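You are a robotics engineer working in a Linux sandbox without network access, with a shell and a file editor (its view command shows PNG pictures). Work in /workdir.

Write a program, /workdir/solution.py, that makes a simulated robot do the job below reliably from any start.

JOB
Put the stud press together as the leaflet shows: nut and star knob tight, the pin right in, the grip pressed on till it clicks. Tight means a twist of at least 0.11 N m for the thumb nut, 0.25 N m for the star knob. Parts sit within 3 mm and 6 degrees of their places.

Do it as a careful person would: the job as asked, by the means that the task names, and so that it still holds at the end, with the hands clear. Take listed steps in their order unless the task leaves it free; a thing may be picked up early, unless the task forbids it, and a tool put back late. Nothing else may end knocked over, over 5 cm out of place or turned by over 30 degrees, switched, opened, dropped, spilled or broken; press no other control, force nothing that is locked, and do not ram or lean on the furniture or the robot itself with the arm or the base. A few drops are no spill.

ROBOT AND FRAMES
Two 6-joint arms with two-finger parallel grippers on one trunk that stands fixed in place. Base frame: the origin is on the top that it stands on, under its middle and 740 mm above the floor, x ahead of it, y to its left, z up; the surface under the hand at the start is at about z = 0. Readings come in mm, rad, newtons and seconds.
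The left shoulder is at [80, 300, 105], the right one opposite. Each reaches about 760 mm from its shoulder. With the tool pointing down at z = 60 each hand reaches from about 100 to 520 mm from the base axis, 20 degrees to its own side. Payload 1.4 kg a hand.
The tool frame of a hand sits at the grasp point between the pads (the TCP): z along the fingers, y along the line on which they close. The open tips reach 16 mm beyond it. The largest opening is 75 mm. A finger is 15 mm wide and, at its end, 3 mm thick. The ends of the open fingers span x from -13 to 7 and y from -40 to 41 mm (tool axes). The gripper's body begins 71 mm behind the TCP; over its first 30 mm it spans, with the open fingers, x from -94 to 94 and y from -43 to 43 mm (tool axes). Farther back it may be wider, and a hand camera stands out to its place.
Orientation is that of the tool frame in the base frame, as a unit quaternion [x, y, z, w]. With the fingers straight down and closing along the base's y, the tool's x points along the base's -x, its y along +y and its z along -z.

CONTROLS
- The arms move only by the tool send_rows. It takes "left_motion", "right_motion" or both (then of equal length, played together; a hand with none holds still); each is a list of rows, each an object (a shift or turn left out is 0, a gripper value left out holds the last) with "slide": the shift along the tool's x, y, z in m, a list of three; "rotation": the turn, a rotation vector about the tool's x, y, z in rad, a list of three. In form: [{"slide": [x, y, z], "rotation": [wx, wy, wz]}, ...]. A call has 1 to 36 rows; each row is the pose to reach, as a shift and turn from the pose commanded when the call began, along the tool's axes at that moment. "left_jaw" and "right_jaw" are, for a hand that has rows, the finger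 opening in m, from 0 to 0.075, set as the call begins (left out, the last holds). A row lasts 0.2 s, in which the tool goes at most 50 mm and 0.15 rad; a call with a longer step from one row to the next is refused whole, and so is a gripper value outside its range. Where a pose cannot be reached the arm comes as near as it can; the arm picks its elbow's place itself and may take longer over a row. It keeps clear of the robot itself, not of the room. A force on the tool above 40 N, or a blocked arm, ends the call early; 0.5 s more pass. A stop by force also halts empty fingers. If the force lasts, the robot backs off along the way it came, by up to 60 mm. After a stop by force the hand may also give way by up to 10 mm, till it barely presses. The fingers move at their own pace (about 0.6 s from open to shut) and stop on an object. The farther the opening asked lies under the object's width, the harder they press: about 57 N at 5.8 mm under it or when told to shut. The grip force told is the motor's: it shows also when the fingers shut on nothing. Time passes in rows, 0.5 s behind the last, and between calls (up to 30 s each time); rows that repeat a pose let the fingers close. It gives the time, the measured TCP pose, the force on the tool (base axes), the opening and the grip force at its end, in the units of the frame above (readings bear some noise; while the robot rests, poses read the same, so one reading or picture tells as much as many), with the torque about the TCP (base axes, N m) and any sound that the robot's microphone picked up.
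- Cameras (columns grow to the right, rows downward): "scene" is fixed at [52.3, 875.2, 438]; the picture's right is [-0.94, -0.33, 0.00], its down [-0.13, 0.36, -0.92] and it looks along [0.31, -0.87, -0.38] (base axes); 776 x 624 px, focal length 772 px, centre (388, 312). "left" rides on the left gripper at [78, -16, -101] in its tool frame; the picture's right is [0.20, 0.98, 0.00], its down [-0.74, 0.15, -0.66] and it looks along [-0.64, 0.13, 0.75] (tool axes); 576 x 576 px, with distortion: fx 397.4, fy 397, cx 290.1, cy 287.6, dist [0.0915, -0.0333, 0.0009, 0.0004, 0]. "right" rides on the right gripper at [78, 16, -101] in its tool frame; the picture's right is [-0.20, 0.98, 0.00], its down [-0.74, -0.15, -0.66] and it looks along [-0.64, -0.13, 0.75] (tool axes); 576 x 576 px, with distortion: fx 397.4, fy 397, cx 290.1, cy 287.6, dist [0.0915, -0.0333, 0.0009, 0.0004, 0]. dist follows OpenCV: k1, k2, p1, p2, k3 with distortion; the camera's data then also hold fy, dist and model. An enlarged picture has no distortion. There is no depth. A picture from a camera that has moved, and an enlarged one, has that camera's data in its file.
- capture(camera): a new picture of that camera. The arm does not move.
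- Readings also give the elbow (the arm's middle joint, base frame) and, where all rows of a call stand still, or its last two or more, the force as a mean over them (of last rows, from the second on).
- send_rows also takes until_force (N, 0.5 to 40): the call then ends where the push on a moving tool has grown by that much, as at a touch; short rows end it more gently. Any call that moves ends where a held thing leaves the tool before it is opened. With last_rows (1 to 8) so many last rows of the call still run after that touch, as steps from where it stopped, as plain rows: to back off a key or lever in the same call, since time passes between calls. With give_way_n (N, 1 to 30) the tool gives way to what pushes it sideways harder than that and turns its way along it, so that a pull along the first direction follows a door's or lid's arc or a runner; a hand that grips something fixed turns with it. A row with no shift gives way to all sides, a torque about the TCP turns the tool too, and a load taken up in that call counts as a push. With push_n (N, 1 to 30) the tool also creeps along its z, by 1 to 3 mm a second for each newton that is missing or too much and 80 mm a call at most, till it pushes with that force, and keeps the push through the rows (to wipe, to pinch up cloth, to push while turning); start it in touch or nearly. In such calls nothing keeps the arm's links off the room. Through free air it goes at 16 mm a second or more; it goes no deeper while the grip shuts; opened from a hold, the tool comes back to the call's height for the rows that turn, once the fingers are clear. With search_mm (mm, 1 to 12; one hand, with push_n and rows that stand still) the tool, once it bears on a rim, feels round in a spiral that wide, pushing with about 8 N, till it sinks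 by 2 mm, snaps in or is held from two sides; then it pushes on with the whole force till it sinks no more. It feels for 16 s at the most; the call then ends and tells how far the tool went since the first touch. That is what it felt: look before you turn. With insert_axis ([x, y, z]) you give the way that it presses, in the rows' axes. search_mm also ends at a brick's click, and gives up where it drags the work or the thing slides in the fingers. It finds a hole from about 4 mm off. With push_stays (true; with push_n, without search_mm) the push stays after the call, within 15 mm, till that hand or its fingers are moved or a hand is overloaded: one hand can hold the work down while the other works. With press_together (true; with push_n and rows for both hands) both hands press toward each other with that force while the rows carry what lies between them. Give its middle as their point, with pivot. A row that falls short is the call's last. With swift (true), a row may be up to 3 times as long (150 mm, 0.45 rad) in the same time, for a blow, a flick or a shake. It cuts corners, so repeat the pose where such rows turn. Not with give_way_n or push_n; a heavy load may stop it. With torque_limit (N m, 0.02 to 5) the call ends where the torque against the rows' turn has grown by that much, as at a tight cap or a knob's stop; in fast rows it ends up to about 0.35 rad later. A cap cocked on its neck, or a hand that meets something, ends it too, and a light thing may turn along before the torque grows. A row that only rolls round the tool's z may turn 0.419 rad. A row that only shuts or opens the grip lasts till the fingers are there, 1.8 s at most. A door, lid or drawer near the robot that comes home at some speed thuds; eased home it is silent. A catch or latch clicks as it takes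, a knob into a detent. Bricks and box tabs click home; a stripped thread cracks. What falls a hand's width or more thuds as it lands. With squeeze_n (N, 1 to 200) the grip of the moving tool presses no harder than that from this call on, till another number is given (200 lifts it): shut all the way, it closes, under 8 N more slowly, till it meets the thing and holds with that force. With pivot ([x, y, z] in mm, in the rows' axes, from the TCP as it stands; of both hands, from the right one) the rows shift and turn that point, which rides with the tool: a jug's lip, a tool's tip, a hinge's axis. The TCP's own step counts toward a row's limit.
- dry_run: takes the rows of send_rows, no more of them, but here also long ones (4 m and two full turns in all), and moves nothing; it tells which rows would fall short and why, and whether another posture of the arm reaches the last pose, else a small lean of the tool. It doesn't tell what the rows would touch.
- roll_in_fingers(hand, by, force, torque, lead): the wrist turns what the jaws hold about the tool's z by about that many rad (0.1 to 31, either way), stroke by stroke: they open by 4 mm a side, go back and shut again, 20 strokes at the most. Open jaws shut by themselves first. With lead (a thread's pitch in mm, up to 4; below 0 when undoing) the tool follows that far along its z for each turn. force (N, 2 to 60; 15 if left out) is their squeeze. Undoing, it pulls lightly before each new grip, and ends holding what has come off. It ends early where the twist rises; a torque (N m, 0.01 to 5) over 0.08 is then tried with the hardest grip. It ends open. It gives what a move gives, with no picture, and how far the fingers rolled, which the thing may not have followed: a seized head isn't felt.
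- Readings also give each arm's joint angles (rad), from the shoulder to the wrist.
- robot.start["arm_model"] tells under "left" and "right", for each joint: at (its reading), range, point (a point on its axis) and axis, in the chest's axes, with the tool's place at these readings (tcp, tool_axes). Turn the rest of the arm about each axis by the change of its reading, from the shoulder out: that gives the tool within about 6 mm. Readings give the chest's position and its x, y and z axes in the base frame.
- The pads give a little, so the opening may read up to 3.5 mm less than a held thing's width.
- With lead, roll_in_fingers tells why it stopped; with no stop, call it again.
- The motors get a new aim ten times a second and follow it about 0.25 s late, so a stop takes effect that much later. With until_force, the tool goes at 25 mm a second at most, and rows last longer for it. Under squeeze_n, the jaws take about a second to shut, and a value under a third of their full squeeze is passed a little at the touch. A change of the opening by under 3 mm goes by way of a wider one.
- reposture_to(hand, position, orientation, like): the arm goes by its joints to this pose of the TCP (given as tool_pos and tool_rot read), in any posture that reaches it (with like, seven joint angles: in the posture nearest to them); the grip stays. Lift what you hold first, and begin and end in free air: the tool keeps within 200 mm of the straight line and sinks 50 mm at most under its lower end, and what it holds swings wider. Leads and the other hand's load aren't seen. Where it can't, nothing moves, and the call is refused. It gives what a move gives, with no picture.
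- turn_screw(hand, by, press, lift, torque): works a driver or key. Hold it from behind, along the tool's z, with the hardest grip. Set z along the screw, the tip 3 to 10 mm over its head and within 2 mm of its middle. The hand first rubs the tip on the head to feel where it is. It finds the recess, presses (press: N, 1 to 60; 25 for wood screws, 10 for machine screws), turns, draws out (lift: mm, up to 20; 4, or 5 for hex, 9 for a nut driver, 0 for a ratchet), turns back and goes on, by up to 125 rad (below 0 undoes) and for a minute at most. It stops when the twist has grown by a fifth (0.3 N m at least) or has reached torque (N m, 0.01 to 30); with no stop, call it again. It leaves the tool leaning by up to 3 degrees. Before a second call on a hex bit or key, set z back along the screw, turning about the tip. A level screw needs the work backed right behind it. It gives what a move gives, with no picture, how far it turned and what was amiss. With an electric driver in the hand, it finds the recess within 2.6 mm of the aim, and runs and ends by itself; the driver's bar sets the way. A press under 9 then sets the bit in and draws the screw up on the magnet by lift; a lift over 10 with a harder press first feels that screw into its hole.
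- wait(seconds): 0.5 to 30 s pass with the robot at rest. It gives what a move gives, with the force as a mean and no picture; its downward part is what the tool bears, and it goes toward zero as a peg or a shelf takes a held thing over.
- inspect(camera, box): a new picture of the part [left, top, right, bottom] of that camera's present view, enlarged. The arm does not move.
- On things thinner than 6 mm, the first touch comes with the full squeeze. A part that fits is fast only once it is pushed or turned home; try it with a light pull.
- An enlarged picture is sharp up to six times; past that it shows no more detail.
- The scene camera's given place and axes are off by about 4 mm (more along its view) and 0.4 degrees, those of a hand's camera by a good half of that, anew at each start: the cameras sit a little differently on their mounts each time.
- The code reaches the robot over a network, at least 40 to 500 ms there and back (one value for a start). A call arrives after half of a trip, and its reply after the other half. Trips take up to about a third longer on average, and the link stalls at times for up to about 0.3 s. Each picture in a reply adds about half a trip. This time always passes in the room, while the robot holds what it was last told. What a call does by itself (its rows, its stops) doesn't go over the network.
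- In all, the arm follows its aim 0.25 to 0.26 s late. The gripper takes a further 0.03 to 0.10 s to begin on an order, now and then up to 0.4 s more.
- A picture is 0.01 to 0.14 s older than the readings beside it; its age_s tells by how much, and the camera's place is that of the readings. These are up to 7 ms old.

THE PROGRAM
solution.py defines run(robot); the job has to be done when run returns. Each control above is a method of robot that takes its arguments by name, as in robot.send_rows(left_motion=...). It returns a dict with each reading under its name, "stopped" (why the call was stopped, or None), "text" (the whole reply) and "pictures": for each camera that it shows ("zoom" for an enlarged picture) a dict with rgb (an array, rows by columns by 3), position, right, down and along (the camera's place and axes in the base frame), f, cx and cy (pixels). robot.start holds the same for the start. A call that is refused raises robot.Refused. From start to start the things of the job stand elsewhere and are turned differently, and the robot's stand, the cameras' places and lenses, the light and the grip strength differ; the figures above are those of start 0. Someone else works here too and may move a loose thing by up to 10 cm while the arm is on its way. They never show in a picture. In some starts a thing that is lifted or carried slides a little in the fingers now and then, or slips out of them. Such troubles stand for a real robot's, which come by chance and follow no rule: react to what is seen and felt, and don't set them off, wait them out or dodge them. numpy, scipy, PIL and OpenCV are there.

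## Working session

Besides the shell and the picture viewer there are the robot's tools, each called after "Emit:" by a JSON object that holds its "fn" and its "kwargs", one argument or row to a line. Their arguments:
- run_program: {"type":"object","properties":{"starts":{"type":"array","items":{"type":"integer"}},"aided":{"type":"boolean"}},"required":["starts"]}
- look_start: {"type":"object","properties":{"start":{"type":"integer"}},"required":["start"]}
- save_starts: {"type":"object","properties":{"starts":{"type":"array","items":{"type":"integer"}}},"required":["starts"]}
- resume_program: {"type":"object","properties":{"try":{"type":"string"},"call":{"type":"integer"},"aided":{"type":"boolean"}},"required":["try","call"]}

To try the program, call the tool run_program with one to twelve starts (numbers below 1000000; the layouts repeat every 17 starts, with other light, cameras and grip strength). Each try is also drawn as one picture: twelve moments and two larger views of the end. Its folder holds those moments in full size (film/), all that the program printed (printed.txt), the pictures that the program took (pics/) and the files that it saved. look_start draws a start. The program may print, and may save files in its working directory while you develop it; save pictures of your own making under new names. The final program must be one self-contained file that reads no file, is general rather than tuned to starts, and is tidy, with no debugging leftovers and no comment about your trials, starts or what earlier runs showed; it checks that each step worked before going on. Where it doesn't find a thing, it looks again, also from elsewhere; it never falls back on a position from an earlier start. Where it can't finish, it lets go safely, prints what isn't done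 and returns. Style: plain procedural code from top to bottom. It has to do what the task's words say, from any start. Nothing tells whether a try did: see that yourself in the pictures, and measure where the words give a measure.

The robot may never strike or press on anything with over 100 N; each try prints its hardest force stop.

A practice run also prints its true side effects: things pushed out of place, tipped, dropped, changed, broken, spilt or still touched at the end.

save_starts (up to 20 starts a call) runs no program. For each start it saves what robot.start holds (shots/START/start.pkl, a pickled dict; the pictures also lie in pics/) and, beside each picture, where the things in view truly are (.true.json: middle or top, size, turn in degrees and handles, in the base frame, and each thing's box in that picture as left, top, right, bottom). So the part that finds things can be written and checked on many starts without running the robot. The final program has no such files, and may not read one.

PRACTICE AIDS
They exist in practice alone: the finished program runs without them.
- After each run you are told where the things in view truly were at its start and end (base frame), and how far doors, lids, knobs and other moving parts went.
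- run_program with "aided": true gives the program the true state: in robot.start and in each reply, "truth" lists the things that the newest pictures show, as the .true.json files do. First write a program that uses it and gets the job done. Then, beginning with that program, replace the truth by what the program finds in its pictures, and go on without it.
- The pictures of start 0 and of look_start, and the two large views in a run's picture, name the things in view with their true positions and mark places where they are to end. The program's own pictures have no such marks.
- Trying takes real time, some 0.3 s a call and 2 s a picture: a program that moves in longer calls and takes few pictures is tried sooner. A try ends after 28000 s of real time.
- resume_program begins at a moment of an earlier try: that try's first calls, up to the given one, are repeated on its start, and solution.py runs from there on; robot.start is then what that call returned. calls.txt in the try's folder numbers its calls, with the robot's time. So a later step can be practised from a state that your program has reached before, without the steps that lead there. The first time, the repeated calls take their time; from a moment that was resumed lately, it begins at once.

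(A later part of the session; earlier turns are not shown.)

```bash
cd /workdir && cat src/07_fitting.py src/08_travel.py src/10_looking.py
```

```text
# ---------------------------------------------------------------- fitting shapes to pictures

def shading(view):
    """The picture in a form in which steps of brightness and of colour count alike."""
    if getattr(view, "shades", None) is None:
        logs = np.log(cv2.GaussianBlur(view.rgb.astype(np.float32), (0, 0), 0.9) + 14)
        view.shades = logs + 0.8 * (logs - logs.mean(axis=2, keepdims=True))
    return view.shades


def unblocked(view, points, screens, border=3):
    """Which points lie in the picture and behind none of the screens, given as (shape, pose)."""
    eye, pixels = view.pose[:3, 3], project(view, points)
    free = ((points - eye) @ view.pose[:3, 2] > 20) & (pixels > border).all(axis=1)
    free &= (pixels < np.array(view.rgb.shape[1::-1]) - 1 - border).all(axis=1)
    ways = unit(points - eye)
    for shape, place in screens:
        near = free & (norm(np.cross(apply(place, shape.bounds.mean(axis=0)) - eye, ways)) < shape.radius)
        if near.any():
            back = inverse(place)
            free[near] = ~hidden(shape.solids, apply(back, eye), apply(back, points[near]))
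    return free


def wire_edges(wire, eye):
    """Rows of edge points on both sides of a coiled wire, but for those that the wire itself hides."""
    side = wire.radius * unit(np.cross(wire.edges[:, 3:6], eye - wire.edges[:, :3]))
    rows = np.r_[wire.edges, wire.edges] + np.pad(np.r_[side, -side], ((0, 0), (0, 10)))
    ways, middles = rows[:, :3] - eye, wire.edges[:, :3] - eye
    crossed = cdist(unit(ways), unit(middles)) * norm(middles) < 1.05 * wire.radius
    return rows[~(crossed & (norm(middles) < norm(ways)[:, None] - 1.5)).any(axis=1)]


def seen_edges(view, shape, place, screens):
    """The rows of the shape's edge points that the view shows, and which of them are on its outline."""
    eye = apply(inverse(place), view.pose[:3, 3])
    if shape.wire and view.focal[0] > 3 * norm(eye):
        edges = wire_edges(shape.wire, eye)
        edges = edges[unblocked(view, apply(place, edges[:, :3]), screens)]
        return edges, np.ones(len(edges), bool)
    toward = eye - shape.edges[:, :3]
    one, two = [np.sum(toward * shape.edges[:, k:k + 3], axis=1) > 0 for k in (6, 9)]
    rows = np.flatnonzero((one != two) | (one & shape.sharp))
    rows = rows[unblocked(view, apply(place, shape.edges[rows, :3]), [(shape, place), *screens])]
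    return shape.edges[rows], (one != two)[rows]


def edge_scan(view, shape, place, screens, reach):
    """How strongly the picture changes across each of the shape's edges, up to so many mm to either side."""
    edges, outline = seen_edges(view, shape, place, screens)
    if len(edges) < 8:
        return None
    points = apply(place, edges[:, :3])
    pixels = project(view, points)
    along = project(view, points + 0.1 * edges[:, 3:6] @ place[:3, :3].T) - pixels
    scale = view.focal[0] / np.median(norm(points - view.pose[:3, 3]))
    weight = edges[:, 12] * norm(along) / (0.1 * scale) * np.where(outline, 1.0, 0.6)
    along = unit(along)
    across = along[:, ::-1] * [-1, 1]
    stride = max(1.0, reach * scale / 25)
    offsets = stride * np.arange(-int(reach * scale / stride) - 4, int(reach * scale / stride) + 5)
    shades = shading(view) if stride < 1.5 else cv2.GaussianBlur(shading(view), (0, 0), 0.6 * stride)
    spots = pixels[:, None] + across[:, None] * offsets[:, None]
    limit = np.array(view.rgb.shape[1::-1]) - 1
    strips = np.array([sample(shades, np.clip(spots + side * stride * along[:, None], 0, limit))
                       for side in (-3, -1.5, 0, 1.5, 3)])
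    mean = strips.mean(axis=0)
    change = norm(mean[:, 2:] - mean[:, :-2]) - 0.35 * norm(strips[3] - strips[1])[:, 1:-1]
    change = np.maximum(change, 0)
    before, middle, after = change[:, :-2], change[:, 1:-1], change[:, 2:]
    peak = (middle >= before) & (middle > after)
    offsets = offsets[2:-2] + stride * np.where(peak, 0.5 * (before - after) / np.minimum(before + after - 2 * middle, -1e-6), 0)
    floor = 0.035 + 2 * np.percentile(change, 35)
    strength = peak * middle ** 3 / (middle ** 3 + floor ** 3) * (0.6 + 0.4 * np.minimum(middle / 0.4, 1))
    return Record(view=view, points=edges[:, :3], pixels=pixels, across=across, offsets=offsets / scale,
                  strength=strength, weight=weight, scale=scale, outline=outline)


def edge_travel(scan, places):
    """How many mm each scanned point has gone across its edge when the shape takes these poses."""
    return np.sum((project(scan.view, apply(places, scan.points)) - scan.pixels) * scan.across, axis=-1) / scan.scale


def fit_shape(shape, place, sights, spread, reaches=(4.0, 1.5, 0.8), prior=None):
    """Moves a shape till its edges lie on those in the pictures.

    sights are (view, screens); spread's columns are the steps (see nudged) by which the pose may well be off from
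    the prior one.
    """
    prior = place if prior is None else prior
    state = np.linalg.lstsq(spread, difference(place, prior), rcond=None)[0]
    for reach in reaches:
        scans = [scan for view, screens in sights if (scan := edge_scan(view, shape, place, screens, reach))]
        for width in reach * np.array([0.7, 0.6, 0.5, 0.4, 0.32, 0.25]):
            trials = nudged(prior, (state + np.r_[[0 * state], 1e-3 * np.eye(len(state))]) @ spread.T)
            stiffness, pull = np.eye(len(state)), -state
            for scan in scans:
                travel = edge_travel(scan, trials)
                slopes, misses = (travel[1:] - travel[0]) * 1e3, scan.offsets - travel[0][:, None]
                blur = max(width, 0.9 / scan.scale)
                odds = scan.strength * np.exp(-0.5 * (misses / blur) ** 2)
                total = odds.sum(axis=1)
                weight = scan.weight * total / (total + 0.15) / (blur ** 2 + 0.05)
                stiffness = stiffness + (slopes * weight) @ slopes.T
                pull = pull + (slopes * weight) @ ((odds * misses).sum(axis=1) / (total + 1e-9))
            state = state + np.linalg.solve(stiffness, pull)
        place = nudged(prior, spread @ state)
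    return place


def edge_match(shape, place, sights):
    """The share of the shape's visible edges that the pictures bear out, and their length in mm."""
    borne, length = 0.0, 1e-6
    for view, screens in sights:
        if scan := edge_scan(view, shape, place, screens, 1.5):
            near = scan.strength * np.exp(-0.5 * (scan.offsets / max(0.45, 1.0 / scan.scale)) ** 2)
            borne, length = borne + near.max(axis=1) @ scan.weight, length + scan.weight.sum()
    return borne / length, length


def loose(shift, twist, lift=None, tilt=None):
    """A spread: mm in the level, degrees about the vertical, mm up and degrees of tilt."""
    lift, tilt = shift if lift is None else lift, twist if tilt is None else tilt
    return np.diag([shift, shift, lift, tilt * DEG, tilt * DEG, twist * DEG])


def refit(thing, sights, spread):
    """Fits a thing near its pose; from other starts too, if it matches worse than it used to. Gives match and pose."""
    best = (0.0, thing.pose)
    for attempt in range(22):
        start = nudged(thing.pose, spread @ RANDOM.normal(size=spread.shape[1]) * max(attempt - 1, 0) ** 0.5 * 0.6)
        place = fit_shape(thing.shape, start, sights, spread, (4.0, 2.0, 1.0, 0.6) if attempt % 2 else (1.5, 1.0, 0.6), thing.pose)
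        match = edge_match(thing.shape, place, sights)[0]
        if match > best[0] + 0.01:
            best = (match, place)
        if attempt and best[0] > (0.87 if attempt < 9 else 0.72) * thing.match:
            break
    return best


def spun(thing, place):
    """The poses to try for a thing whose turn about its own axis shows but is not known."""
    angles = np.arange(8) * 45 if thing.shape.wire else np.arange(4) * 18 if thing.name == "knob" else np.zeros(1)
    return list(place @ turn(Z, angles * DEG))
# ---------------------------------------------------------------- keeping clear of things

JOINT_LEVER = np.array([400, 400, 300, 220, 170, 90])


def placed_balls(frames, balls):
    centres = apply(frames, balls[:, :3])
    return np.concatenate([centres, np.broadcast_to(balls[:, 3:], centres.shape[:-1] + (1,))], axis=-1)


def hand_pieces(cell, arm, tool, gap):
    """The hand as (shape, pose): its two fingers, its body and its camera."""
    half = np.multiply.outer(gap, Y / 2)
    return [(cell.shapes["finger"], tool @ pose(half)), (cell.shapes["thumb"], tool @ pose(-half)),
            (cell.shapes["palm"], tool), (cell.shapes["camera"], tool @ arm.mount)]


def arm_balls(cell, arm, joints, gap, load=None):
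    """Balls that cover the forearm, the wrist, the hand and its load, (shape, grasp), for each row of joints."""
    tool, points = true_chain(arm, joints)
    pieces = hand_pieces(cell, arm, tool, gap) + ([(load[0], tool @ load[1])] if load else [])
    elbow, wrist, centre = points[:, 1], points[:, 2], points[:, 3]
    outward = (tool[:, :3, :3] @ rot(-joints[:, 5:] * Z))[:, :, 0]
    links = [(elbow + (wrist - elbow) * share, 58 - 12 * share) for share in np.linspace(0, 1, 7)]
    links += [(centre - 35 * outward, 40), (centre - 62 * outward, 42), ((centre + wrist) / 2 - 45 * outward, 48)]
    links = np.stack([np.c_[place, np.full(len(joints), radius)] for place, radius in links], axis=1)
    return np.concatenate([placed_balls(frames, shape.balls) for shape, frames in pieces] + [links], axis=1)


def load_of(arm):
    return (arm.holds.shape, arm.grasp) if arm.holds else None


def standing_things(cell, without=()):
    """The things whose places are known and that no hand holds."""
    without = [*without, *(arm.holds.name for arm in cell.arms.values() if arm.holds)]
    return [thing for thing in cell.things.values() if thing.pose is not None and thing.name not in without]


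def new_space(points, balls, walls):
    """Points, balls and the planes of walls to keep clear of, the balls sorted by size."""
    sizes = np.digitize(balls[:, 3], [5, 12, 22, 38, 50])
    return Record(tree=cKDTree(points), planes=np.r_[[(0, 0, -1, 0)], walls],
                  balls=[(balls[sizes == size, 3].max(), cKDTree(balls[sizes == size, :3])) for size in np.unique(sizes)])


def surroundings(cell, arm, without=(), alone=False, postures=()):
    """What an arm has to keep clear of; alone, the other arm is taken to be parked unless it has to stay."""
    points = np.concatenate([cell.clutter] + [apply(thing.pose, thing.shape.skin) for thing in standing_things(cell, without)])
    other = cell.arms[OTHER[arm.name]]
    posts = [(0, 0, z, 45) for z in range(0, 800, 50)] + [(*other.foot[:2, 3], z, 65) for z in (30, 100)]
    posts += [(*arm.foot[:2, 3], z, 45) for z in (20, 60, 100)]
    joints = PARK if alone and not other.stays else other.joints
    load = load_of(other) if other.holds and other.holds.name not in without else None
    balls = arm_balls(cell, other, np.array([joints, *other.booked, *postures]), other.gap, load)
    return new_space(points, np.r_[balls.reshape(-1, 4), posts], cell.walls)


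def ball_clearance(space, balls, reach=22.0):
    """For each row of balls, how far they all are from the bench and the surroundings, up to the reach."""
    radii = balls[0, :, 3]
    result = np.full(len(balls), reach)
    for plane in space.planes:
        result = np.minimum(result, -(balls[..., :3] @ plane[:3] + plane[3] + radii).max(axis=1))
    for low, high in ((20, 60), (8, 20), (0, 8)):
        rows, columns = np.nonzero((result > -8)[:, None] & (radii > low) & (radii <= high))
        away = space.tree.query(balls[rows, columns, :3], distance_upper_bound=high + reach)[0]
        for radius, tree in space.balls:
            away = np.minimum(away, tree.query(balls[rows, columns, :3], distance_upper_bound=radius + high + reach)[0] - radius)
        np.minimum.at(result, rows, away - radii[columns])
    return result


def clearance(cell, space, arm, joints, gap, load=None):
    """For each row of joints, how far the arm is from the surroundings, and its hand from its own upper arm."""
    joints = np.atleast_2d(joints)
    balls, points = arm_balls(cell, arm, joints, gap, load), true_chain(arm, joints)[1]
    upper, ways = unit(points[:, 1:2] - points[:, :1]), balls[:, :-10, :3] - points[:, :1]
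    ways = ways - upper * np.clip(np.sum(ways * upper, axis=-1, keepdims=True), 0, UPPER_ARM)
    return np.minimum(ball_clearance(space, balls), (norm(ways) - balls[:, :-10, 3]).min(axis=1) - 50)


def find_route(cell, arm, goal, gap):
    """Joint readings to go through to the goal, with room to spare wherever its ends allow; None if there are none."""
    space, load = surroundings(cell, arm), load_of(arm)
    ends = np.array([arm.joints, goal])
    at_ends, places = clearance(cell, space, arm, ends, gap, load), true_chain(arm, ends)[0][:, :3, 3]

    def roomy(joints, margin):
        gone = cdist(true_chain(arm, joints)[0][:, :3, 3], places)
        wanted = np.minimum((at_ends - 1.5 + 0.12 * np.maximum(gone - 15, 0)).min(axis=1), margin)
        return clearance(cell, space, arm, joints, gap, load) > wanted

    def passable(a, b, margin):
        way = np.linspace(a, b, int(norm((b - a) * JOINT_LEVER) / 11) + 3)
        return roomy(way[1::6], margin).all() and roomy(way, margin).all()

    for count, scatter, margin in ((0, 0.0, 18), (70, 0.6, 18), (160, 1.2, 14), (240, 1.0, 9)):
        vias = ends[0] + (ends[1] - ends[0]) * np.clip(RANDOM.uniform(-0.5, 1.5, (count, 1)), 0, 1)
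        vias += scatter * RANDOM.uniform(0.1, 1, (count, 1)) * RANDOM.normal(
            [0, -0.3, -0.1, 0.1, 0, 0], [0.15, 0.25, 0.3, 0.3, 0.3, 0.3], (count, 6))
        nodes = np.r_[ends, [PARK], arm.came[-8:], np.clip(vias, JOINT_LOW + 0.03, JOINT_HIGH - 0.03)][:count + 2]
        nodes = nodes[roomy(nodes, margin)]
        lengths = cdist(nodes * JOINT_LEVER, nodes * JOINT_LEVER) + 40
        passed = np.zeros(lengths.shape, bool)
        for _ in range(3 * count + 1):
            before = dijkstra(lengths, indices=1, return_predecessors=True)[1]
            stops = [0]
            while before[stops[-1]] >= 0:
                stops.append(before[stops[-1]])
            for a, b in zip(stops, stops[1:]):
                passed[a, b] = passed[a, b] or passable(nodes[a], nodes[b], margin)
                if not passed[a, b]:
                    lengths[a, b] = lengths[b, a] = 0
                    break
            else:
                if len(stops) > 1:
                    return nodes[stops[1:]]
                break
    return None


def travel(cell, arm, goal, gap=None, route=None):
    """Takes the arm to these joint readings by a clear way; an empty hand opens to the gap as it goes."""
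    route = find_route(cell, arm, goal, max(arm.gap, gap or 0)) if route is None else route
    if route is None:
        raise Trouble(f"the {arm.name} arm has no clear way")
    for corner in route:
        swing(cell, arm, corner, jaw=None if gap is None or abs(gap - arm.gap) < 1.5 else gap)
        arm.came.append(corner)


def park(cell, arm):
    """Takes an arm out of the way, unless it has to stay where it is."""
    if not arm.stays and norm(arm.joints - PARK) > 0.1:
        travel(cell, arm, PARK)


def retreat(cell, arm):
    """Takes an arm back to where it last stood in free air; an empty hand opens a little first."""
    free = true_chain(arm, arm.came[-1])[0]
    if not arm.stays and norm((free - arm.tool)[:3, 3]) > 5:
        if not arm.holds:
            let_go(cell, arm, arm.gap + 7)
        if norm((free - arm.tool)[:3, 3]) < 130:
            slide(cell, arm, free)
        else:
            swing(cell, arm, arm.came[-1])
# ---------------------------------------------------------------- looking

# Postures of the left arm, in degrees, that look over its half of the bench from high above anything on it.
SURVEY = np.array([
    (17, -52, 101, 95, 27, -49), (46, 2, 85, 84, 46, -111), (26, -8, 87, 97, 34, -113), (-29, 26, 59, 87, 56, -96),
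    (-43, -14, 93, 95, 48, -49), (-41, 4, 79, 94, 54, -5), (-57, -13, 80, 97, 9, -45), (-36, -23, 92, 97, -18, -110),
    (-6, -17, 84, 97, -5, -112), (-50, -6, 99, 29, 14, -113), (-45, 34, 22, 94, 12, -45), (-47, 7, 66, 96, -19, 21),
    (-74, 4, 82, 97, -46, 100), (-46, 33, 27, 97, -6, 101), (-16, 5, 68, 97, -1, 110), (28, -27, 93, 97, 6, 104),
    (-14, -25, 102, 86, -31, 109), (-91, -44, 102, 92, -24, 93)]) * DEG


def look(cell, arm, points=None):
    """A picture from a hand's camera; with points, enlarged round them."""
    if points is None:
        picture = cell.robot.capture(camera=arm.name)["pictures"][arm.name]
    else:
        lens = cell.lenses[arm.name]
        lens.pose = camera_pose(arm, arm.joints)
        pixels, size = project(lens, points), lens.rgb.shape[0]
        half = np.clip(np.ptp(pixels, axis=0).max() / 2 + 18, size / 12, size / 2)
        middle = np.clip((pixels.min(axis=0) + pixels.max(axis=0)) / 2, half, size - half)
        corners = [int(round(v)) for v in (*(middle - half), *(middle + half))]
        picture = cell.robot.inspect(camera=arm.name, box=corners)["pictures"]["zoom"]
    view, other = hand_view(arm, picture), cell.arms[OTHER[arm.name]]
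    view.screens = hand_pieces(cell, arm, arm.tool, arm.gap)[:3] + hand_pieces(cell, other, other.tool, other.gap)
    return view


def viewpoint(cell, arm, points, screens, dislike):
    """Joint readings from which a hand's camera sees the points, or None. dislike rates the directions to the camera."""
    count, middle = 20000, points.mean(axis=0)
    away = RANDOM.uniform(175, 330, count) + 2 * norm(points - middle).max()
    spots = apply(arm.mount, unit(RANDOM.uniform([-0.3, -0.45, 1], [0.3, -0.3, 1], (count, 3))) * away[:, None])
    axes = Rotation.random(count, RANDOM).as_matrix()
    tools = pose(middle - (axes @ spots[..., None])[..., 0], axes)
    joints = joints_for(arm, tools)
    costs = dislike(unit((tools @ arm.mount)[:, :3, 3] - middle)) + away / 500 + norm((joints - arm.joints) * JOINT_LEVER) / 2500
    order = np.argsort(costs)
    order = order[joint_room(joints[order]) > 0.08]
    space, lens, other = surroundings(cell, arm), cell.lenses[arm.name], cell.arms[OTHER[arm.name]]
    links = arm_balls(cell, other, other.joints[None], other.gap)[0, -10:]
    screens, best = screens + hand_pieces(cell, other, other.tool, other.gap), (np.inf, None)
    for k in order[:700]:
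        if costs[k] > best[0]:
            break
        if clearance(cell, space, arm, joints[k], arm.gap, load_of(arm))[0] < 20:
            continue
        lens.pose = tools[k] @ arm.mount
        if (cdist(np.linspace(lens.pose[:3, 3], middle, 12), links[:, :3]) > links[:, 3]).all():
            seen = unblocked(lens, points, screens + hand_pieces(cell, arm, tools[k], arm.gap)[:3]).mean()
            if seen > 0.15 and costs[k] + 2 * (1 - seen) < best[0]:
                best = (costs[k] + 2 * (1 - seen), joints[k])
    return best[1]


def go_and_see(cell, arm, points, screens, dislike):
    """Takes a hand's camera to where it sees the points. Tells whether it got there."""
    for _ in range(2):
        joints = viewpoint(cell, arm, points, screens, dislike)
        route = None if joints is None else find_route(cell, arm, joints, arm.gap)
        if route is not None:
            travel(cell, arm, joints, route=route)
            return True
    return False


def unlike(views, place):
    """A rating of directions that favours looking at a place from another side than these views did."""
    taken = [unit(view.pose[:3, 3] - place) for view in views]
    return lambda ways: sum(1.5 * (ways @ way) ** 2 for way in taken) + abs(ways[:, 2] - 0.6)


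def nearer_first(cell, place):
    return sorted(cell.arms.values(), key=lambda arm: (arm.holds is not None, norm(arm.foot[:3, 3] - place)))


def look_round(cell, points, outline, count, screens, dislike=None):
    """Up to so many pictures of the points from different sides, by whichever hand can take them."""
    views, middle = [], points.mean(axis=0)
    for arm in nearer_first(cell, middle):
        while len(views) < count and not arm.stays:
            park(cell, cell.arms[OTHER[arm.name]])
            if not go_and_see(cell, arm, points, screens, dislike if dislike and not views else unlike(views, middle)):
                break
            views.append(look(cell, arm, outline))
    return views


def screens_for(cell, thing):
    return [(other.shape, other.pose) for other in standing_things(cell, [thing.name])]


def outline_of(thing):
    return apply(thing.pose, thing.shape.bounds)


def sample_points(thing, place):
    """A few points on a thing's upper surfaces."""
    points = apply(place, thing.shape.skin[::len(thing.shape.skin) // 60])
    return points[points[:, 2] > np.percentile(points[:, 2], 35)]


def survey(cell):
    """Pictures of the whole bench from the free hands. Where there is no room, the arm is turned less far."""
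    views = []
    for arm in cell.arms.values():
        park(cell, arm)
    for arm in [arm for arm in cell.arms.values() if not arm.holds]:
        side, space = SIDE[arm.name], surroundings(cell, arm)
        for posture in SURVEY:
            choices = posture * [(side * share, 1, 1, 1, side, side) for share in np.linspace(1, 0.3, 15)]
            for joints in choices[clearance(cell, space, arm, choices, arm.gap) > 18][:1]:
                travel(cell, arm, joints, 4.0)
                views.append(look(cell, arm))
        park(cell, arm)
    return views


def search(cell, views):
    """Finds out from a survey which loose things still lie where they did, and where the others are."""
    for thing in standing_things(cell):
        if not thing.fitted and judge(cell, thing, thing.pose, views, 3.0)[0] < 0.5:
            thing.pose = None
    for thing in cell.things.values():
        thing.checked &= thing.pose is not None
    note_clutter(cell, views, hunt(cell, views))


def look_closely(cell, thing, count):
    """Fits a thing in enlarged pictures, a round one either way round. Tells whether it is there."""
    guesses, dislike = spun(thing, thing.pose), None
    flipped = thing.pose @ pose(2 * thing.shape.bounds.mean(axis=0)) @ turn(X, np.pi)
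    if thing.shape.wire and flipped[2, 2] > 0:
        guesses = spun(thing, flipped)
    elif len(guesses) == 1 and len(thing.turns) == ROUND:
        guesses.append(flipped)
    if thing.name == "grip":
        dislike = lambda ways: -3 * abs(ways @ thing.pose[:3, 2])
    views = look_round(cell, sample_points(thing, thing.pose), outline_of(thing), count, screens_for(cell, thing), dislike)
    sights = sights_of(cell, thing, views)
    match, place = max((fit_resting(thing, guess, sights, reaches) for guess in guesses
                        for reaches in ((4.0, 1.5, 0.8), (1.5, 0.8))), key=lambda find: find[0])
    log(' close', thing.name, len(views), 'match', match, difference(place, thing.pose) / [1, 1, 1, DEG, DEG, DEG], place[:3, 3])  #DEV
    show(cell, 'close', sights, thing, place)  #DEV
    if views:
        thing.pose, thing.match = place if match > 0.35 else None, match
    return thing.pose is not None


def locate(cell, thing):
    """Makes sure of where a thing is; if it is not there, looks the whole bench over."""
    for _ in range(3):
        if thing.pose is None:
            search(cell, survey(cell))
        if thing.pose is not None and (thing.checked or look_closely(cell, thing, 2 if thing.name in STEPS else 4)):
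            thing.checked = True
            return
    raise Trouble(f"the {thing.name} is nowhere to be seen")
```

```bash
cd /workdir && cat src/11_planning.py src/12_handling.py
```

```text
# ---------------------------------------------------------------- the steps, and choosing grasps for them

def new_step(title, host, seat, way, depth, hands=HANDS, caught=2.5, push=6.0, twist=0.0, pitch=0.0):
    """A part's place on its host, the way out of it, how far along that way it first meets the press and from where on
    it counts as caught, and the hardest push. A part with a thread also has the twist to tighten it with and its pitch.
    """
    return Record(**locals())


STEPS = {
    "die": new_step("the lower die in the base", "base", pose([BORE_X, 0, BED - 10]), Z, 10),
    "guide": new_step("the edge guide on its stud", "base", pose([STUD_X, 0, BED]), Z, 13, caught=1.3),
    "nut": new_step("the thumb nut tight", "base", pose([STUD_X, 0, BED + 4]), Z, 9,
                    caught=7.0, push=3, twist=0.2, pitch=1.0),
    "head": new_step("the head on the column", "base", pose([0, 0, SHOULDER]), Z, 38.5, push=9),
    "knob": new_step("the star knob tight", "base", pose([0, 0, SHOULDER + HEAD_HEIGHT]), Z, 10,
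                     caught=8.2, push=3, twist=0.35, pitch=1.25),
    "spring": new_step("the spring over the bore", "head", pose([BORE_X, 0, HEAD_HEIGHT]), Z, 0),
    "ram": new_step("the ram through the spring", "head", pose([BORE_X, 0, HEAD_HEIGHT - 74]), Z, 100),
    "lever": new_step("the lever in its fork", "head", pose([PIVOT_X, 0, PIVOT_Z]) @ turn(Y, -11.5 * DEG), Z, 24,
                      ["right"], caught=4.0, push=1.5),
    "pin": new_step("the pin right in", "head", pose([PIVOT_X, 18.5, PIVOT_Z]) @ turn(X, np.pi / 2), -Y, 31,
                    ["left"], caught=9.0, push=13),
    "grip": new_step("the grip clicked on", "lever", pose([124.5, 0, 0]) @ turn(Y, np.pi / 2), X, 35.5,
                     caught=15.0, push=30),
}
HOVER, BACK = 18.0, 36.0
SPARE, LEAVE = 14.0, 8.0
REGRASP_COST = 3.0


def seat_of(cell, thing):
    """A part's place and the way out of it, in the base frame."""
    step = STEPS[thing.name]
    host = cell.things[step.host].pose
    return host @ step.seat @ thing.spin, host[:3, :3] @ step.way


def off_seat(cell, thing):
    """How far a part is out of its place along the way, how far beside that line, and by what angle it is askew."""
    seat, way = seat_of(cell, thing)
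    miss = difference(thing.pose, seat)
    askew = norm(miss[3:]) if len(thing.turns) == 1 else angle_between(thing.pose[:3, 2], seat[:3, 2])
    return miss[:3] @ way, norm(np.cross(miss[:3], way)), askew


def lift_for(cell, thing):
    """The shift that frees a lying part of the press, its holder or its neighbours."""
    out, beside, askew = off_seat(cell, thing)
    if out < STEPS[thing.name].depth + 5 and beside < 10 and askew < 0.5:
        return seat_of(cell, thing)[1] * (STEPS[thing.name].depth + HOVER - out)
    low, block = apply(thing.pose, thing.shape.corners)[:, 2].min(), cell.things["block"].pose
    by_block = block is not None and norm((block - thing.pose)[:2, 3]) < 90
    return Z * (max(52 - low, 25) if by_block else 30)


def handling_costs(cell, arm, space, tools, gaps, lead):
    """What it costs to take or leave a part with each of these tool poses; infinite where it can't be done.

    The open hand comes and goes along its own axis, the shut one along the lead.
    """
    flat, gaps = tools.reshape(-1, 4, 4), np.broadcast_to(gaps, tools.shape[:-2]).ravel()
    costs, left = np.full(len(flat), np.inf), np.flatnonzero(apply(flat, box((-94, 8), (-43, 43), [-70]))[..., 2].min(axis=1) > 8)
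    room, free = np.full(len(flat), np.inf), np.full(len(flat), np.inf)
    stages = [flat, flat @ pose(-BACK * Z), shifted(flat, lead)]
    for stage in stages:
        room[left] = np.minimum(room[left], joint_room(joints_for(arm, stage[left])))
        left = left[room[left] > 0.025]
    for stage, extra in zip(stages, (0, 2, 1)):
        for first in range(0, len(left), 300):
            rows = left[first:first + 300]
            free[rows] = np.minimum(free[rows], clearance(cell, space, arm, joints_for(arm, stage[rows]), gaps[rows]) - extra)
        left = left[free[left] > -1.5]
    costs[left] = np.interp(free[left], [-1.5, 0.5, 6], [6, 1.4, 0]) + np.interp(room[left], [0.025, 0.07, 0.25], [5, 1.1, 0])
    return costs.reshape(tools.shape[:-2])


def seat_options(cell, arm, thing, grasps):
    """For each grasp and each way that the part may be turned in its place: the cost of fitting it, and the tool pose."""
    step, (seat, way) = STEPS[thing.name], seat_of(cell, thing)
    turns = turn(Z, np.arange(0, 360, 15) * DEG) if step.twist else thing.turns
    tools = seat @ turns @ inverse(grasps.poses)[:, None]
    costs = np.full(tools.shape[:2], np.inf)
    if arm.name in step.hands:
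        space = surroundings(cell, arm, [thing.name], True, cell.arms[OTHER[arm.name]].reserved)
        costs = handling_costs(cell, arm, space, tools, grasps.widths[:, None] + LEAVE, way * (step.depth + HOVER))
    if step.twist:
        sums = np.cumsum([np.roll(costs, k, axis=1) for k in range(9)], axis=0)
        costs = np.min([sums[k] / (k + 1) + 8 / k - 1 for k in range(2, 9)], axis=0)
    return costs + grasps.costs[:, None] + (1.5 if step.twist else 0.8) * angle_between(tools[..., :3, 2], -way) ** 2, tools


def lying_options(cell, arm, thing, grasps, places, lead):
    """For each lying pose and grasp: the cost of taking or leaving the part, turned in the best way, and the tool pose."""
    turns = thing.turns[::2] if len(thing.turns) == ROUND and len(places) * len(grasps.costs) > 500 else thing.turns
    tools = places[:, None, None] @ turns @ inverse(grasps.poses)[:, None]
    level = abs(tools[..., 2, 1]) < 0.55
    gaps, costs = np.broadcast_to(grasps.widths[:, None] + SPARE, level.shape), np.full(level.shape, np.inf)
    costs[level] = handling_costs(cell, arm, surroundings(cell, arm, [thing.name], alone=True), tools[level], gaps[level], lead)
    costs += 6 * tools[..., 2, 1] ** 2 + 0.3 * angle_between(tools[..., :3, 2], -Z) ** 2 + 0.5 * grasps.costs[:, None]
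    best = costs.argmin(axis=2)
    return costs.min(axis=2), tools[*np.indices(best.shape), best]


def free_places(cell, thing, count):
    """Poses in which the part could be put down on an empty stretch of the bench."""
    others = [apply(other.pose, other.shape.skin) for other in standing_things(cell, [thing.name])]
    taken = cKDTree(np.concatenate([cell.clutter, *others])[:, :2])
    now = thing.pose[2, :3] if len(thing.turns) == 1 else thing.pose[2, 2] * Z
    odds = np.array([3.0 if rest[2, 2] > 0.99 or rest[2, :3] @ now > 0.95 else 1.0 for rest in thing.rests])
    places = []
    for k in RANDOM.choice(len(odds), count, p=odds / odds.sum()):
        spots = RANDOM.uniform([170, -400], [480, 400], (40, 2))
        room = np.minimum(taken.query(spots)[0] - thing.shape.radius, 65)
        best = np.argmax(room - 0.06 * abs(spots[:, 1]))
        if room[best] > 15:
            places.append(pose([*spots[best], 0]) @ turn(Z, RANDOM.uniform(0, 2 * np.pi)) @ thing.rests[k])
    return np.array(places).reshape(-1, 4, 4)


def side_by_side(cell, giver, thing, given):
    """The cost of passing a part from each of the given grasps to each grasp of the other hand, and the latter turned best."""
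    def balls(arm, grasps, gaps):
        return np.concatenate([placed_balls(frames, shape.balls[::2]) for shape, frames in hand_pieces(cell, arm, inverse(grasps), gaps)], axis=-2)

    taken = thing.grasps.poses[:, None] @ thing.turns[::6 if len(thing.turns) == ROUND else 1]
    theirs, room = balls(cell.arms[OTHER[giver.name]], taken, thing.grasps.widths[:, None] + LEAVE), []
    for own in balls(giver, given.poses, given.widths + 0.5 * LEAVE):
        away, nearest = cKDTree(own[:, :3]).query(theirs[..., :3], distance_upper_bound=70)
        room.append((away - np.r_[own[:, 3], 0][nearest] - theirs[..., 3]).min(axis=-1))
    costs = np.interp(np.max(room, axis=2), [3, 6, 13], [4, 2, 0], left=np.inf)
    return costs + REGRASP_COST, taken[np.arange(len(taken)), np.argmax(room[0], axis=1)]


def make_plan(cell, thing, count):
    """For each hand and grasp, the cost of getting the part from there to its place.

    On the way it may be put down in so many trial places and, if it is long or these are many, be handed over.
    """
    grasps, places = thing.grasps, free_places(cell, thing, count)
    values = {arm.name: seat_options(cell, arm, thing, grasps)[0].min(axis=1) for arm in cell.arms.values()}
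    lying = {arm.name: lying_options(cell, arm, thing, grasps, places, 30 * Z)[0]
             + (np.inf if arm.holds and arm.holds is not thing else 0) for arm in cell.arms.values()}
    passing = (thing.shape.radius > 85 or count > 50) and all(arm.holds is thing or not arm.holds for arm in cell.arms.values())
    if passing and thing.pairs is None:
        thing.pairs = side_by_side(cell, cell.arms["left"], thing, grasps)[0]
    for _ in range(4):
        onward = REGRASP_COST + np.minimum(*[(lying[hand] + values[hand]).min(axis=1) for hand in HANDS])
        for hand in HANDS:
            values[hand] = np.minimum(values[hand], (lying[hand] + onward[:, None]).min(axis=0, initial=np.inf))
            if passing:
                passed = (thing.pairs if hand == "left" else thing.pairs.T) + values[OTHER[hand]]
                values[hand] = np.minimum(values[hand], passed.min(axis=1) + grasps.costs)
    return Record(values=values, places=places, onward=onward, passing=passing)


def meeting_pose(cell, giver, grasp, width):
    """A pose of the held part, high in the air, at which the other hand can take it with this grasp; or None."""
    taker, count = cell.arms[OTHER[giver.name]], 6000
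    places = pose(RANDOM.uniform([220, -200, 150], [450, 200, 380], (count, 3)), Rotation.random(count, RANDOM).as_matrix())
    places = places @ pose(-giver.holds.shape.middle)
    stages, room = pose(np.outer([0, -BACK], Z)), np.full(count, np.inf)
    for arm, held in ((giver, giver.grasp), (taker, grasp)):
        for stage in stages:
            room = np.minimum(room, joint_room(joints_for(arm, places @ inverse(held) @ stage)))
            places, room = places[room > 0.1], room[room > 0.1]
    spaces = [surroundings(cell, arm, [giver.holds.name], alone=True) for arm in (giver, taker)]
    for place in places[np.argsort(-room)][:60]:
        giving, taking = joints_for(giver, place @ inverse(giver.grasp) @ stages), joints_for(taker, place @ inverse(grasp) @ stages)
        between = new_space(np.zeros((1, 3)), arm_balls(cell, giver, giving, giver.width + LEAVE).reshape(-1, 4), cell.walls)
        if (clearance(cell, spaces[0], giver, giving, 75.0, load_of(giver)).min() > 21
                and clearance(cell, spaces[1], taker, taking, 75.0).min() > 21
                and clearance(cell, between, taker, taking, width + LEAVE).min() > 1.5):
            return place
    return None
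# ---------------------------------------------------------------- taking, passing on and putting down


def held_screens(cell, without=None):
    return [(arm.holds.shape, arm.holds.pose) for arm in cell.arms.values() if arm.holds and arm.holds is not without]


def measure_grasp(cell, arm, views):
    """Finds how the part lies in the fingers; it may have slid or swung between the pads."""
    thing, axes = arm.holds, arm.tool[:3, :3]
    sights = [(view, screens + held_screens(cell, thing)) for view, screens in sights_of(cell, thing, views)]
    shifts, swings = ([2, 1, 2], [0.3, 4, 0.3]) if len(views) > 1 else ([1, 0.1, 1], [0.05, 3, 0.05])
    swings = axes * swings * DEG
    spread = np.block([[axes * shifts, np.cross(swings.T, (thing.pose - arm.tool)[:3, 3]).T], [np.zeros((3, 3)), swings]])
    match, place = refit(thing, sights, spread)
    log('  grasp', thing.name, len(views), 'match', match, difference(inverse(arm.tool) @ place, arm.grasp) / [1, 1, 1, DEG, DEG, DEG], 'gap', arm.gap)  #DEV
    show(cell, 'grasp', sights, thing, place)  #DEV
    if match > 0.25:
        arm.grasp, thing.pose = inverse(arm.tool) @ place, place


def take_hold(cell, arm, thing, grasp, width):
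    """From in front of a part: makes sure that it is still there, goes in and shuts the fingers on it."""
    giver = cell.arms[OTHER[arm.name]]
    settle(cell, arm, thing.pose @ inverse(grasp) @ pose(-BACK * Z), 1.5)
    views = [look(cell, each, outline_of(thing)) for each in (arm, giver) if each is arm or each.holds is thing]
    sights = sights_of(cell, thing, views)
    place = fit_shape(thing.shape, thing.pose, sights, loose(2, 1) if len(views) > 1 else loose(2, 1, 0.02, 0.01))
    match, length = edge_match(thing.shape, place, sights)
    log('  hover', thing.name, arm.name, 'match', match, length, difference(place, thing.pose) / [1, 1, 1, DEG, DEG, DEG])  #DEV
    show(cell, 'hover', sights, thing, place)  #DEV
    if match < 0.3 and length > 15:
        raise Trouble(f"the {thing.name} is no longer where it was")
    settle(cell, arm, place @ inverse(grasp) @ pose(-2 * Z), 1.0, 3)
    slide(cell, arm, place @ inverse(grasp))
    jaws(cell, arm, 0)
    log('  shut', arm.gap, 'of', width, arm.squeeze, difference(arm.tool, place @ inverse(grasp)) / [1, 1, 1, DEG, DEG, DEG])  #DEV
    if not max(width - 6, 0.1 * width) < arm.gap < width + 3:
        back_off(cell, arm, width + SPARE)
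        raise Trouble(f"the fingers missed the {thing.name}")
    arm.holds, arm.grasp, arm.width = thing, grasp, width


def back_off(cell, arm, gap):
    """Lets go and draws the hand back along its axis."""
    let_go(cell, arm, gap)
    slide(cell, arm, arm.tool @ pose(-BACK * Z))
    arm.came.append(arm.meant)


def pick_up(cell, arm, thing, tool, width):
    lift = lift_for(cell, thing)
    park(cell, cell.arms[OTHER[arm.name]])
    travel(cell, arm, joints_for(arm, tool @ pose(-BACK * Z)), width + SPARE)
    thing.checked, thing.handled = False, True
    take_hold(cell, arm, thing, inverse(tool) @ thing.pose, width)
    goal = shifted(arm.tool, lift)
    slide(cell, arm, goal, 3.0)
    arm.came.append(arm.meant)
    settle(cell, arm, goal, 3.0)
    measure_grasp(cell, arm, [look(cell, arm, outline_of(thing))])


def put_down(cell, arm, tool):
    """Sets the held part on the bench, with the hand in about this pose."""
    place = tool @ arm.grasp
    park(cell, cell.arms[OTHER[arm.name]])
    travel(cell, arm, joints_for(arm, shifted(tool, 30 * Z)))
    settle(cell, arm, shifted(tool, 20 * Z), 1.5)
    measure_grasp(cell, arm, [look(cell, arm, outline_of(arm.holds))])
    settle(cell, arm, shifted(place, 5 * Z) @ inverse(arm.grasp), 1.0)
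    slide(cell, arm, shifted(place, -2 * Z) @ inverse(arm.grasp), 1.5)
    thing = arm.holds
    back_off(cell, arm, arm.width + SPARE)
    thing.pose = place


def hand_over(cell, giver, place, grasp, width):
    taker, thing = cell.arms[OTHER[giver.name]], giver.holds
    park(cell, taker)
    travel(cell, giver, joints_for(giver, place @ inverse(giver.grasp)))
    measure_grasp(cell, giver, [look(cell, giver, outline_of(thing))])
    settle(cell, giver, place @ inverse(giver.grasp), 2.0)
    travel(cell, taker, joints_for(taker, thing.pose @ inverse(grasp) @ pose(-BACK * Z)), width + SPARE)
    take_hold(cell, taker, thing, grasp, width)
    taker.came.append(taker.meant)
    back_off(cell, giver, giver.width + LEAVE)
    measure_grasp(cell, taker, [look(cell, arm, outline_of(thing)) for arm in (taker, giver)])


def holder_of(cell, thing):
    return next((arm for arm in cell.arms.values() if arm.holds is thing), None)


def present_grasp(arm):
    return Record(poses=arm.grasp[None], widths=np.array([arm.width]), costs=np.zeros(1))


def best_pick(cell, thing, plan):
    """The cheapest way to pick a lying part up: its cost, the move and the move's arguments."""
    options = []
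    for arm in cell.arms.values():
        if not arm.holds:
            costs, tools = lying_options(cell, arm, thing, thing.grasps, thing.pose[None], lift_for(cell, thing))
            k = np.argmin(costs[0] + plan.values[arm.name])
            options.append((costs[0, k] + plan.values[arm.name][k], pick_up, (arm, thing, tools[0, k], thing.grasps.widths[k])))
    return min(options, key=lambda option: option[0])


def best_carry(cell, arm, plan, haste):
    """The cheapest thing to do with a held part: its cost, the move (None: fit it) and the move's arguments."""
    thing, held = arm.holds, present_grasp(arm)
    costs, tools = seat_options(cell, arm, thing, held)
    options = [(costs.min() - haste, None, (arm, tools[0, costs.argmin()]))]
    if len(plan.places):
        costs, tools = lying_options(cell, arm, thing, held, plan.places, 30 * Z)
        k = np.argmin(costs[:, 0] + plan.onward)
        options.append((costs[k, 0] + plan.onward[k], put_down, (arm, tools[k, 0])))
    if plan.passing:
        costs, grasps = side_by_side(cell, arm, thing, held)
        values = costs[0] + plan.values[OTHER[arm.name]]
        for k in np.argsort(values)[:40]:
            grasp, width = grasps[k], thing.grasps.widths[k]
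            if values[k] < min(option[0] for option in options) and (place := meeting_pose(cell, arm, grasp, width)) is not None:
                options.append((values[k], hand_over, (arm, place, grasp, width)))
    return min(options, key=lambda option: option[0])


def fetch(cell, thing):
    """Gets a part into a grasp in which it can be fitted. Gives the arm, and the tool's pose with the part in place."""
    plan = make_plan(cell, thing, 0)
    for moves in range(9):
        arm = holder_of(cell, thing)
        if not arm:
            locate(cell, thing)
        for count in (24, 90, None):
            cost, move, arguments = best_carry(cell, arm, plan, 0.7 * moves) if arm else best_pick(cell, thing, plan)
            if count is None or cost < (np.inf if len(plan.places) > 24 else 16 if len(plan.places) else 11 if plan.passing else 7):
                break
            plan = make_plan(cell, thing, count)
        log(' plan', thing.name, cost, move and move.__name__, arguments[0].name, len(plan.places))  #DEV
        if not np.isfinite(cost):
            break
        if move is None:
            return arguments
        move(cell, *arguments)
    raise Trouble(f"no way was found to get the {thing.name} to its place")


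def set_aside(cell, arm):
    """Puts what a hand holds on a free place of the bench."""
    places = free_places(cell, arm.holds, 400)
    costs, tools = lying_options(cell, arm, arm.holds, present_grasp(arm), places, 30 * Z)
    if not np.isfinite(costs.min(initial=np.inf)):
        raise Trouble(f"there is no place to put the {arm.holds.name} down")
    put_down(cell, arm, tools[costs.argmin(), 0])
```

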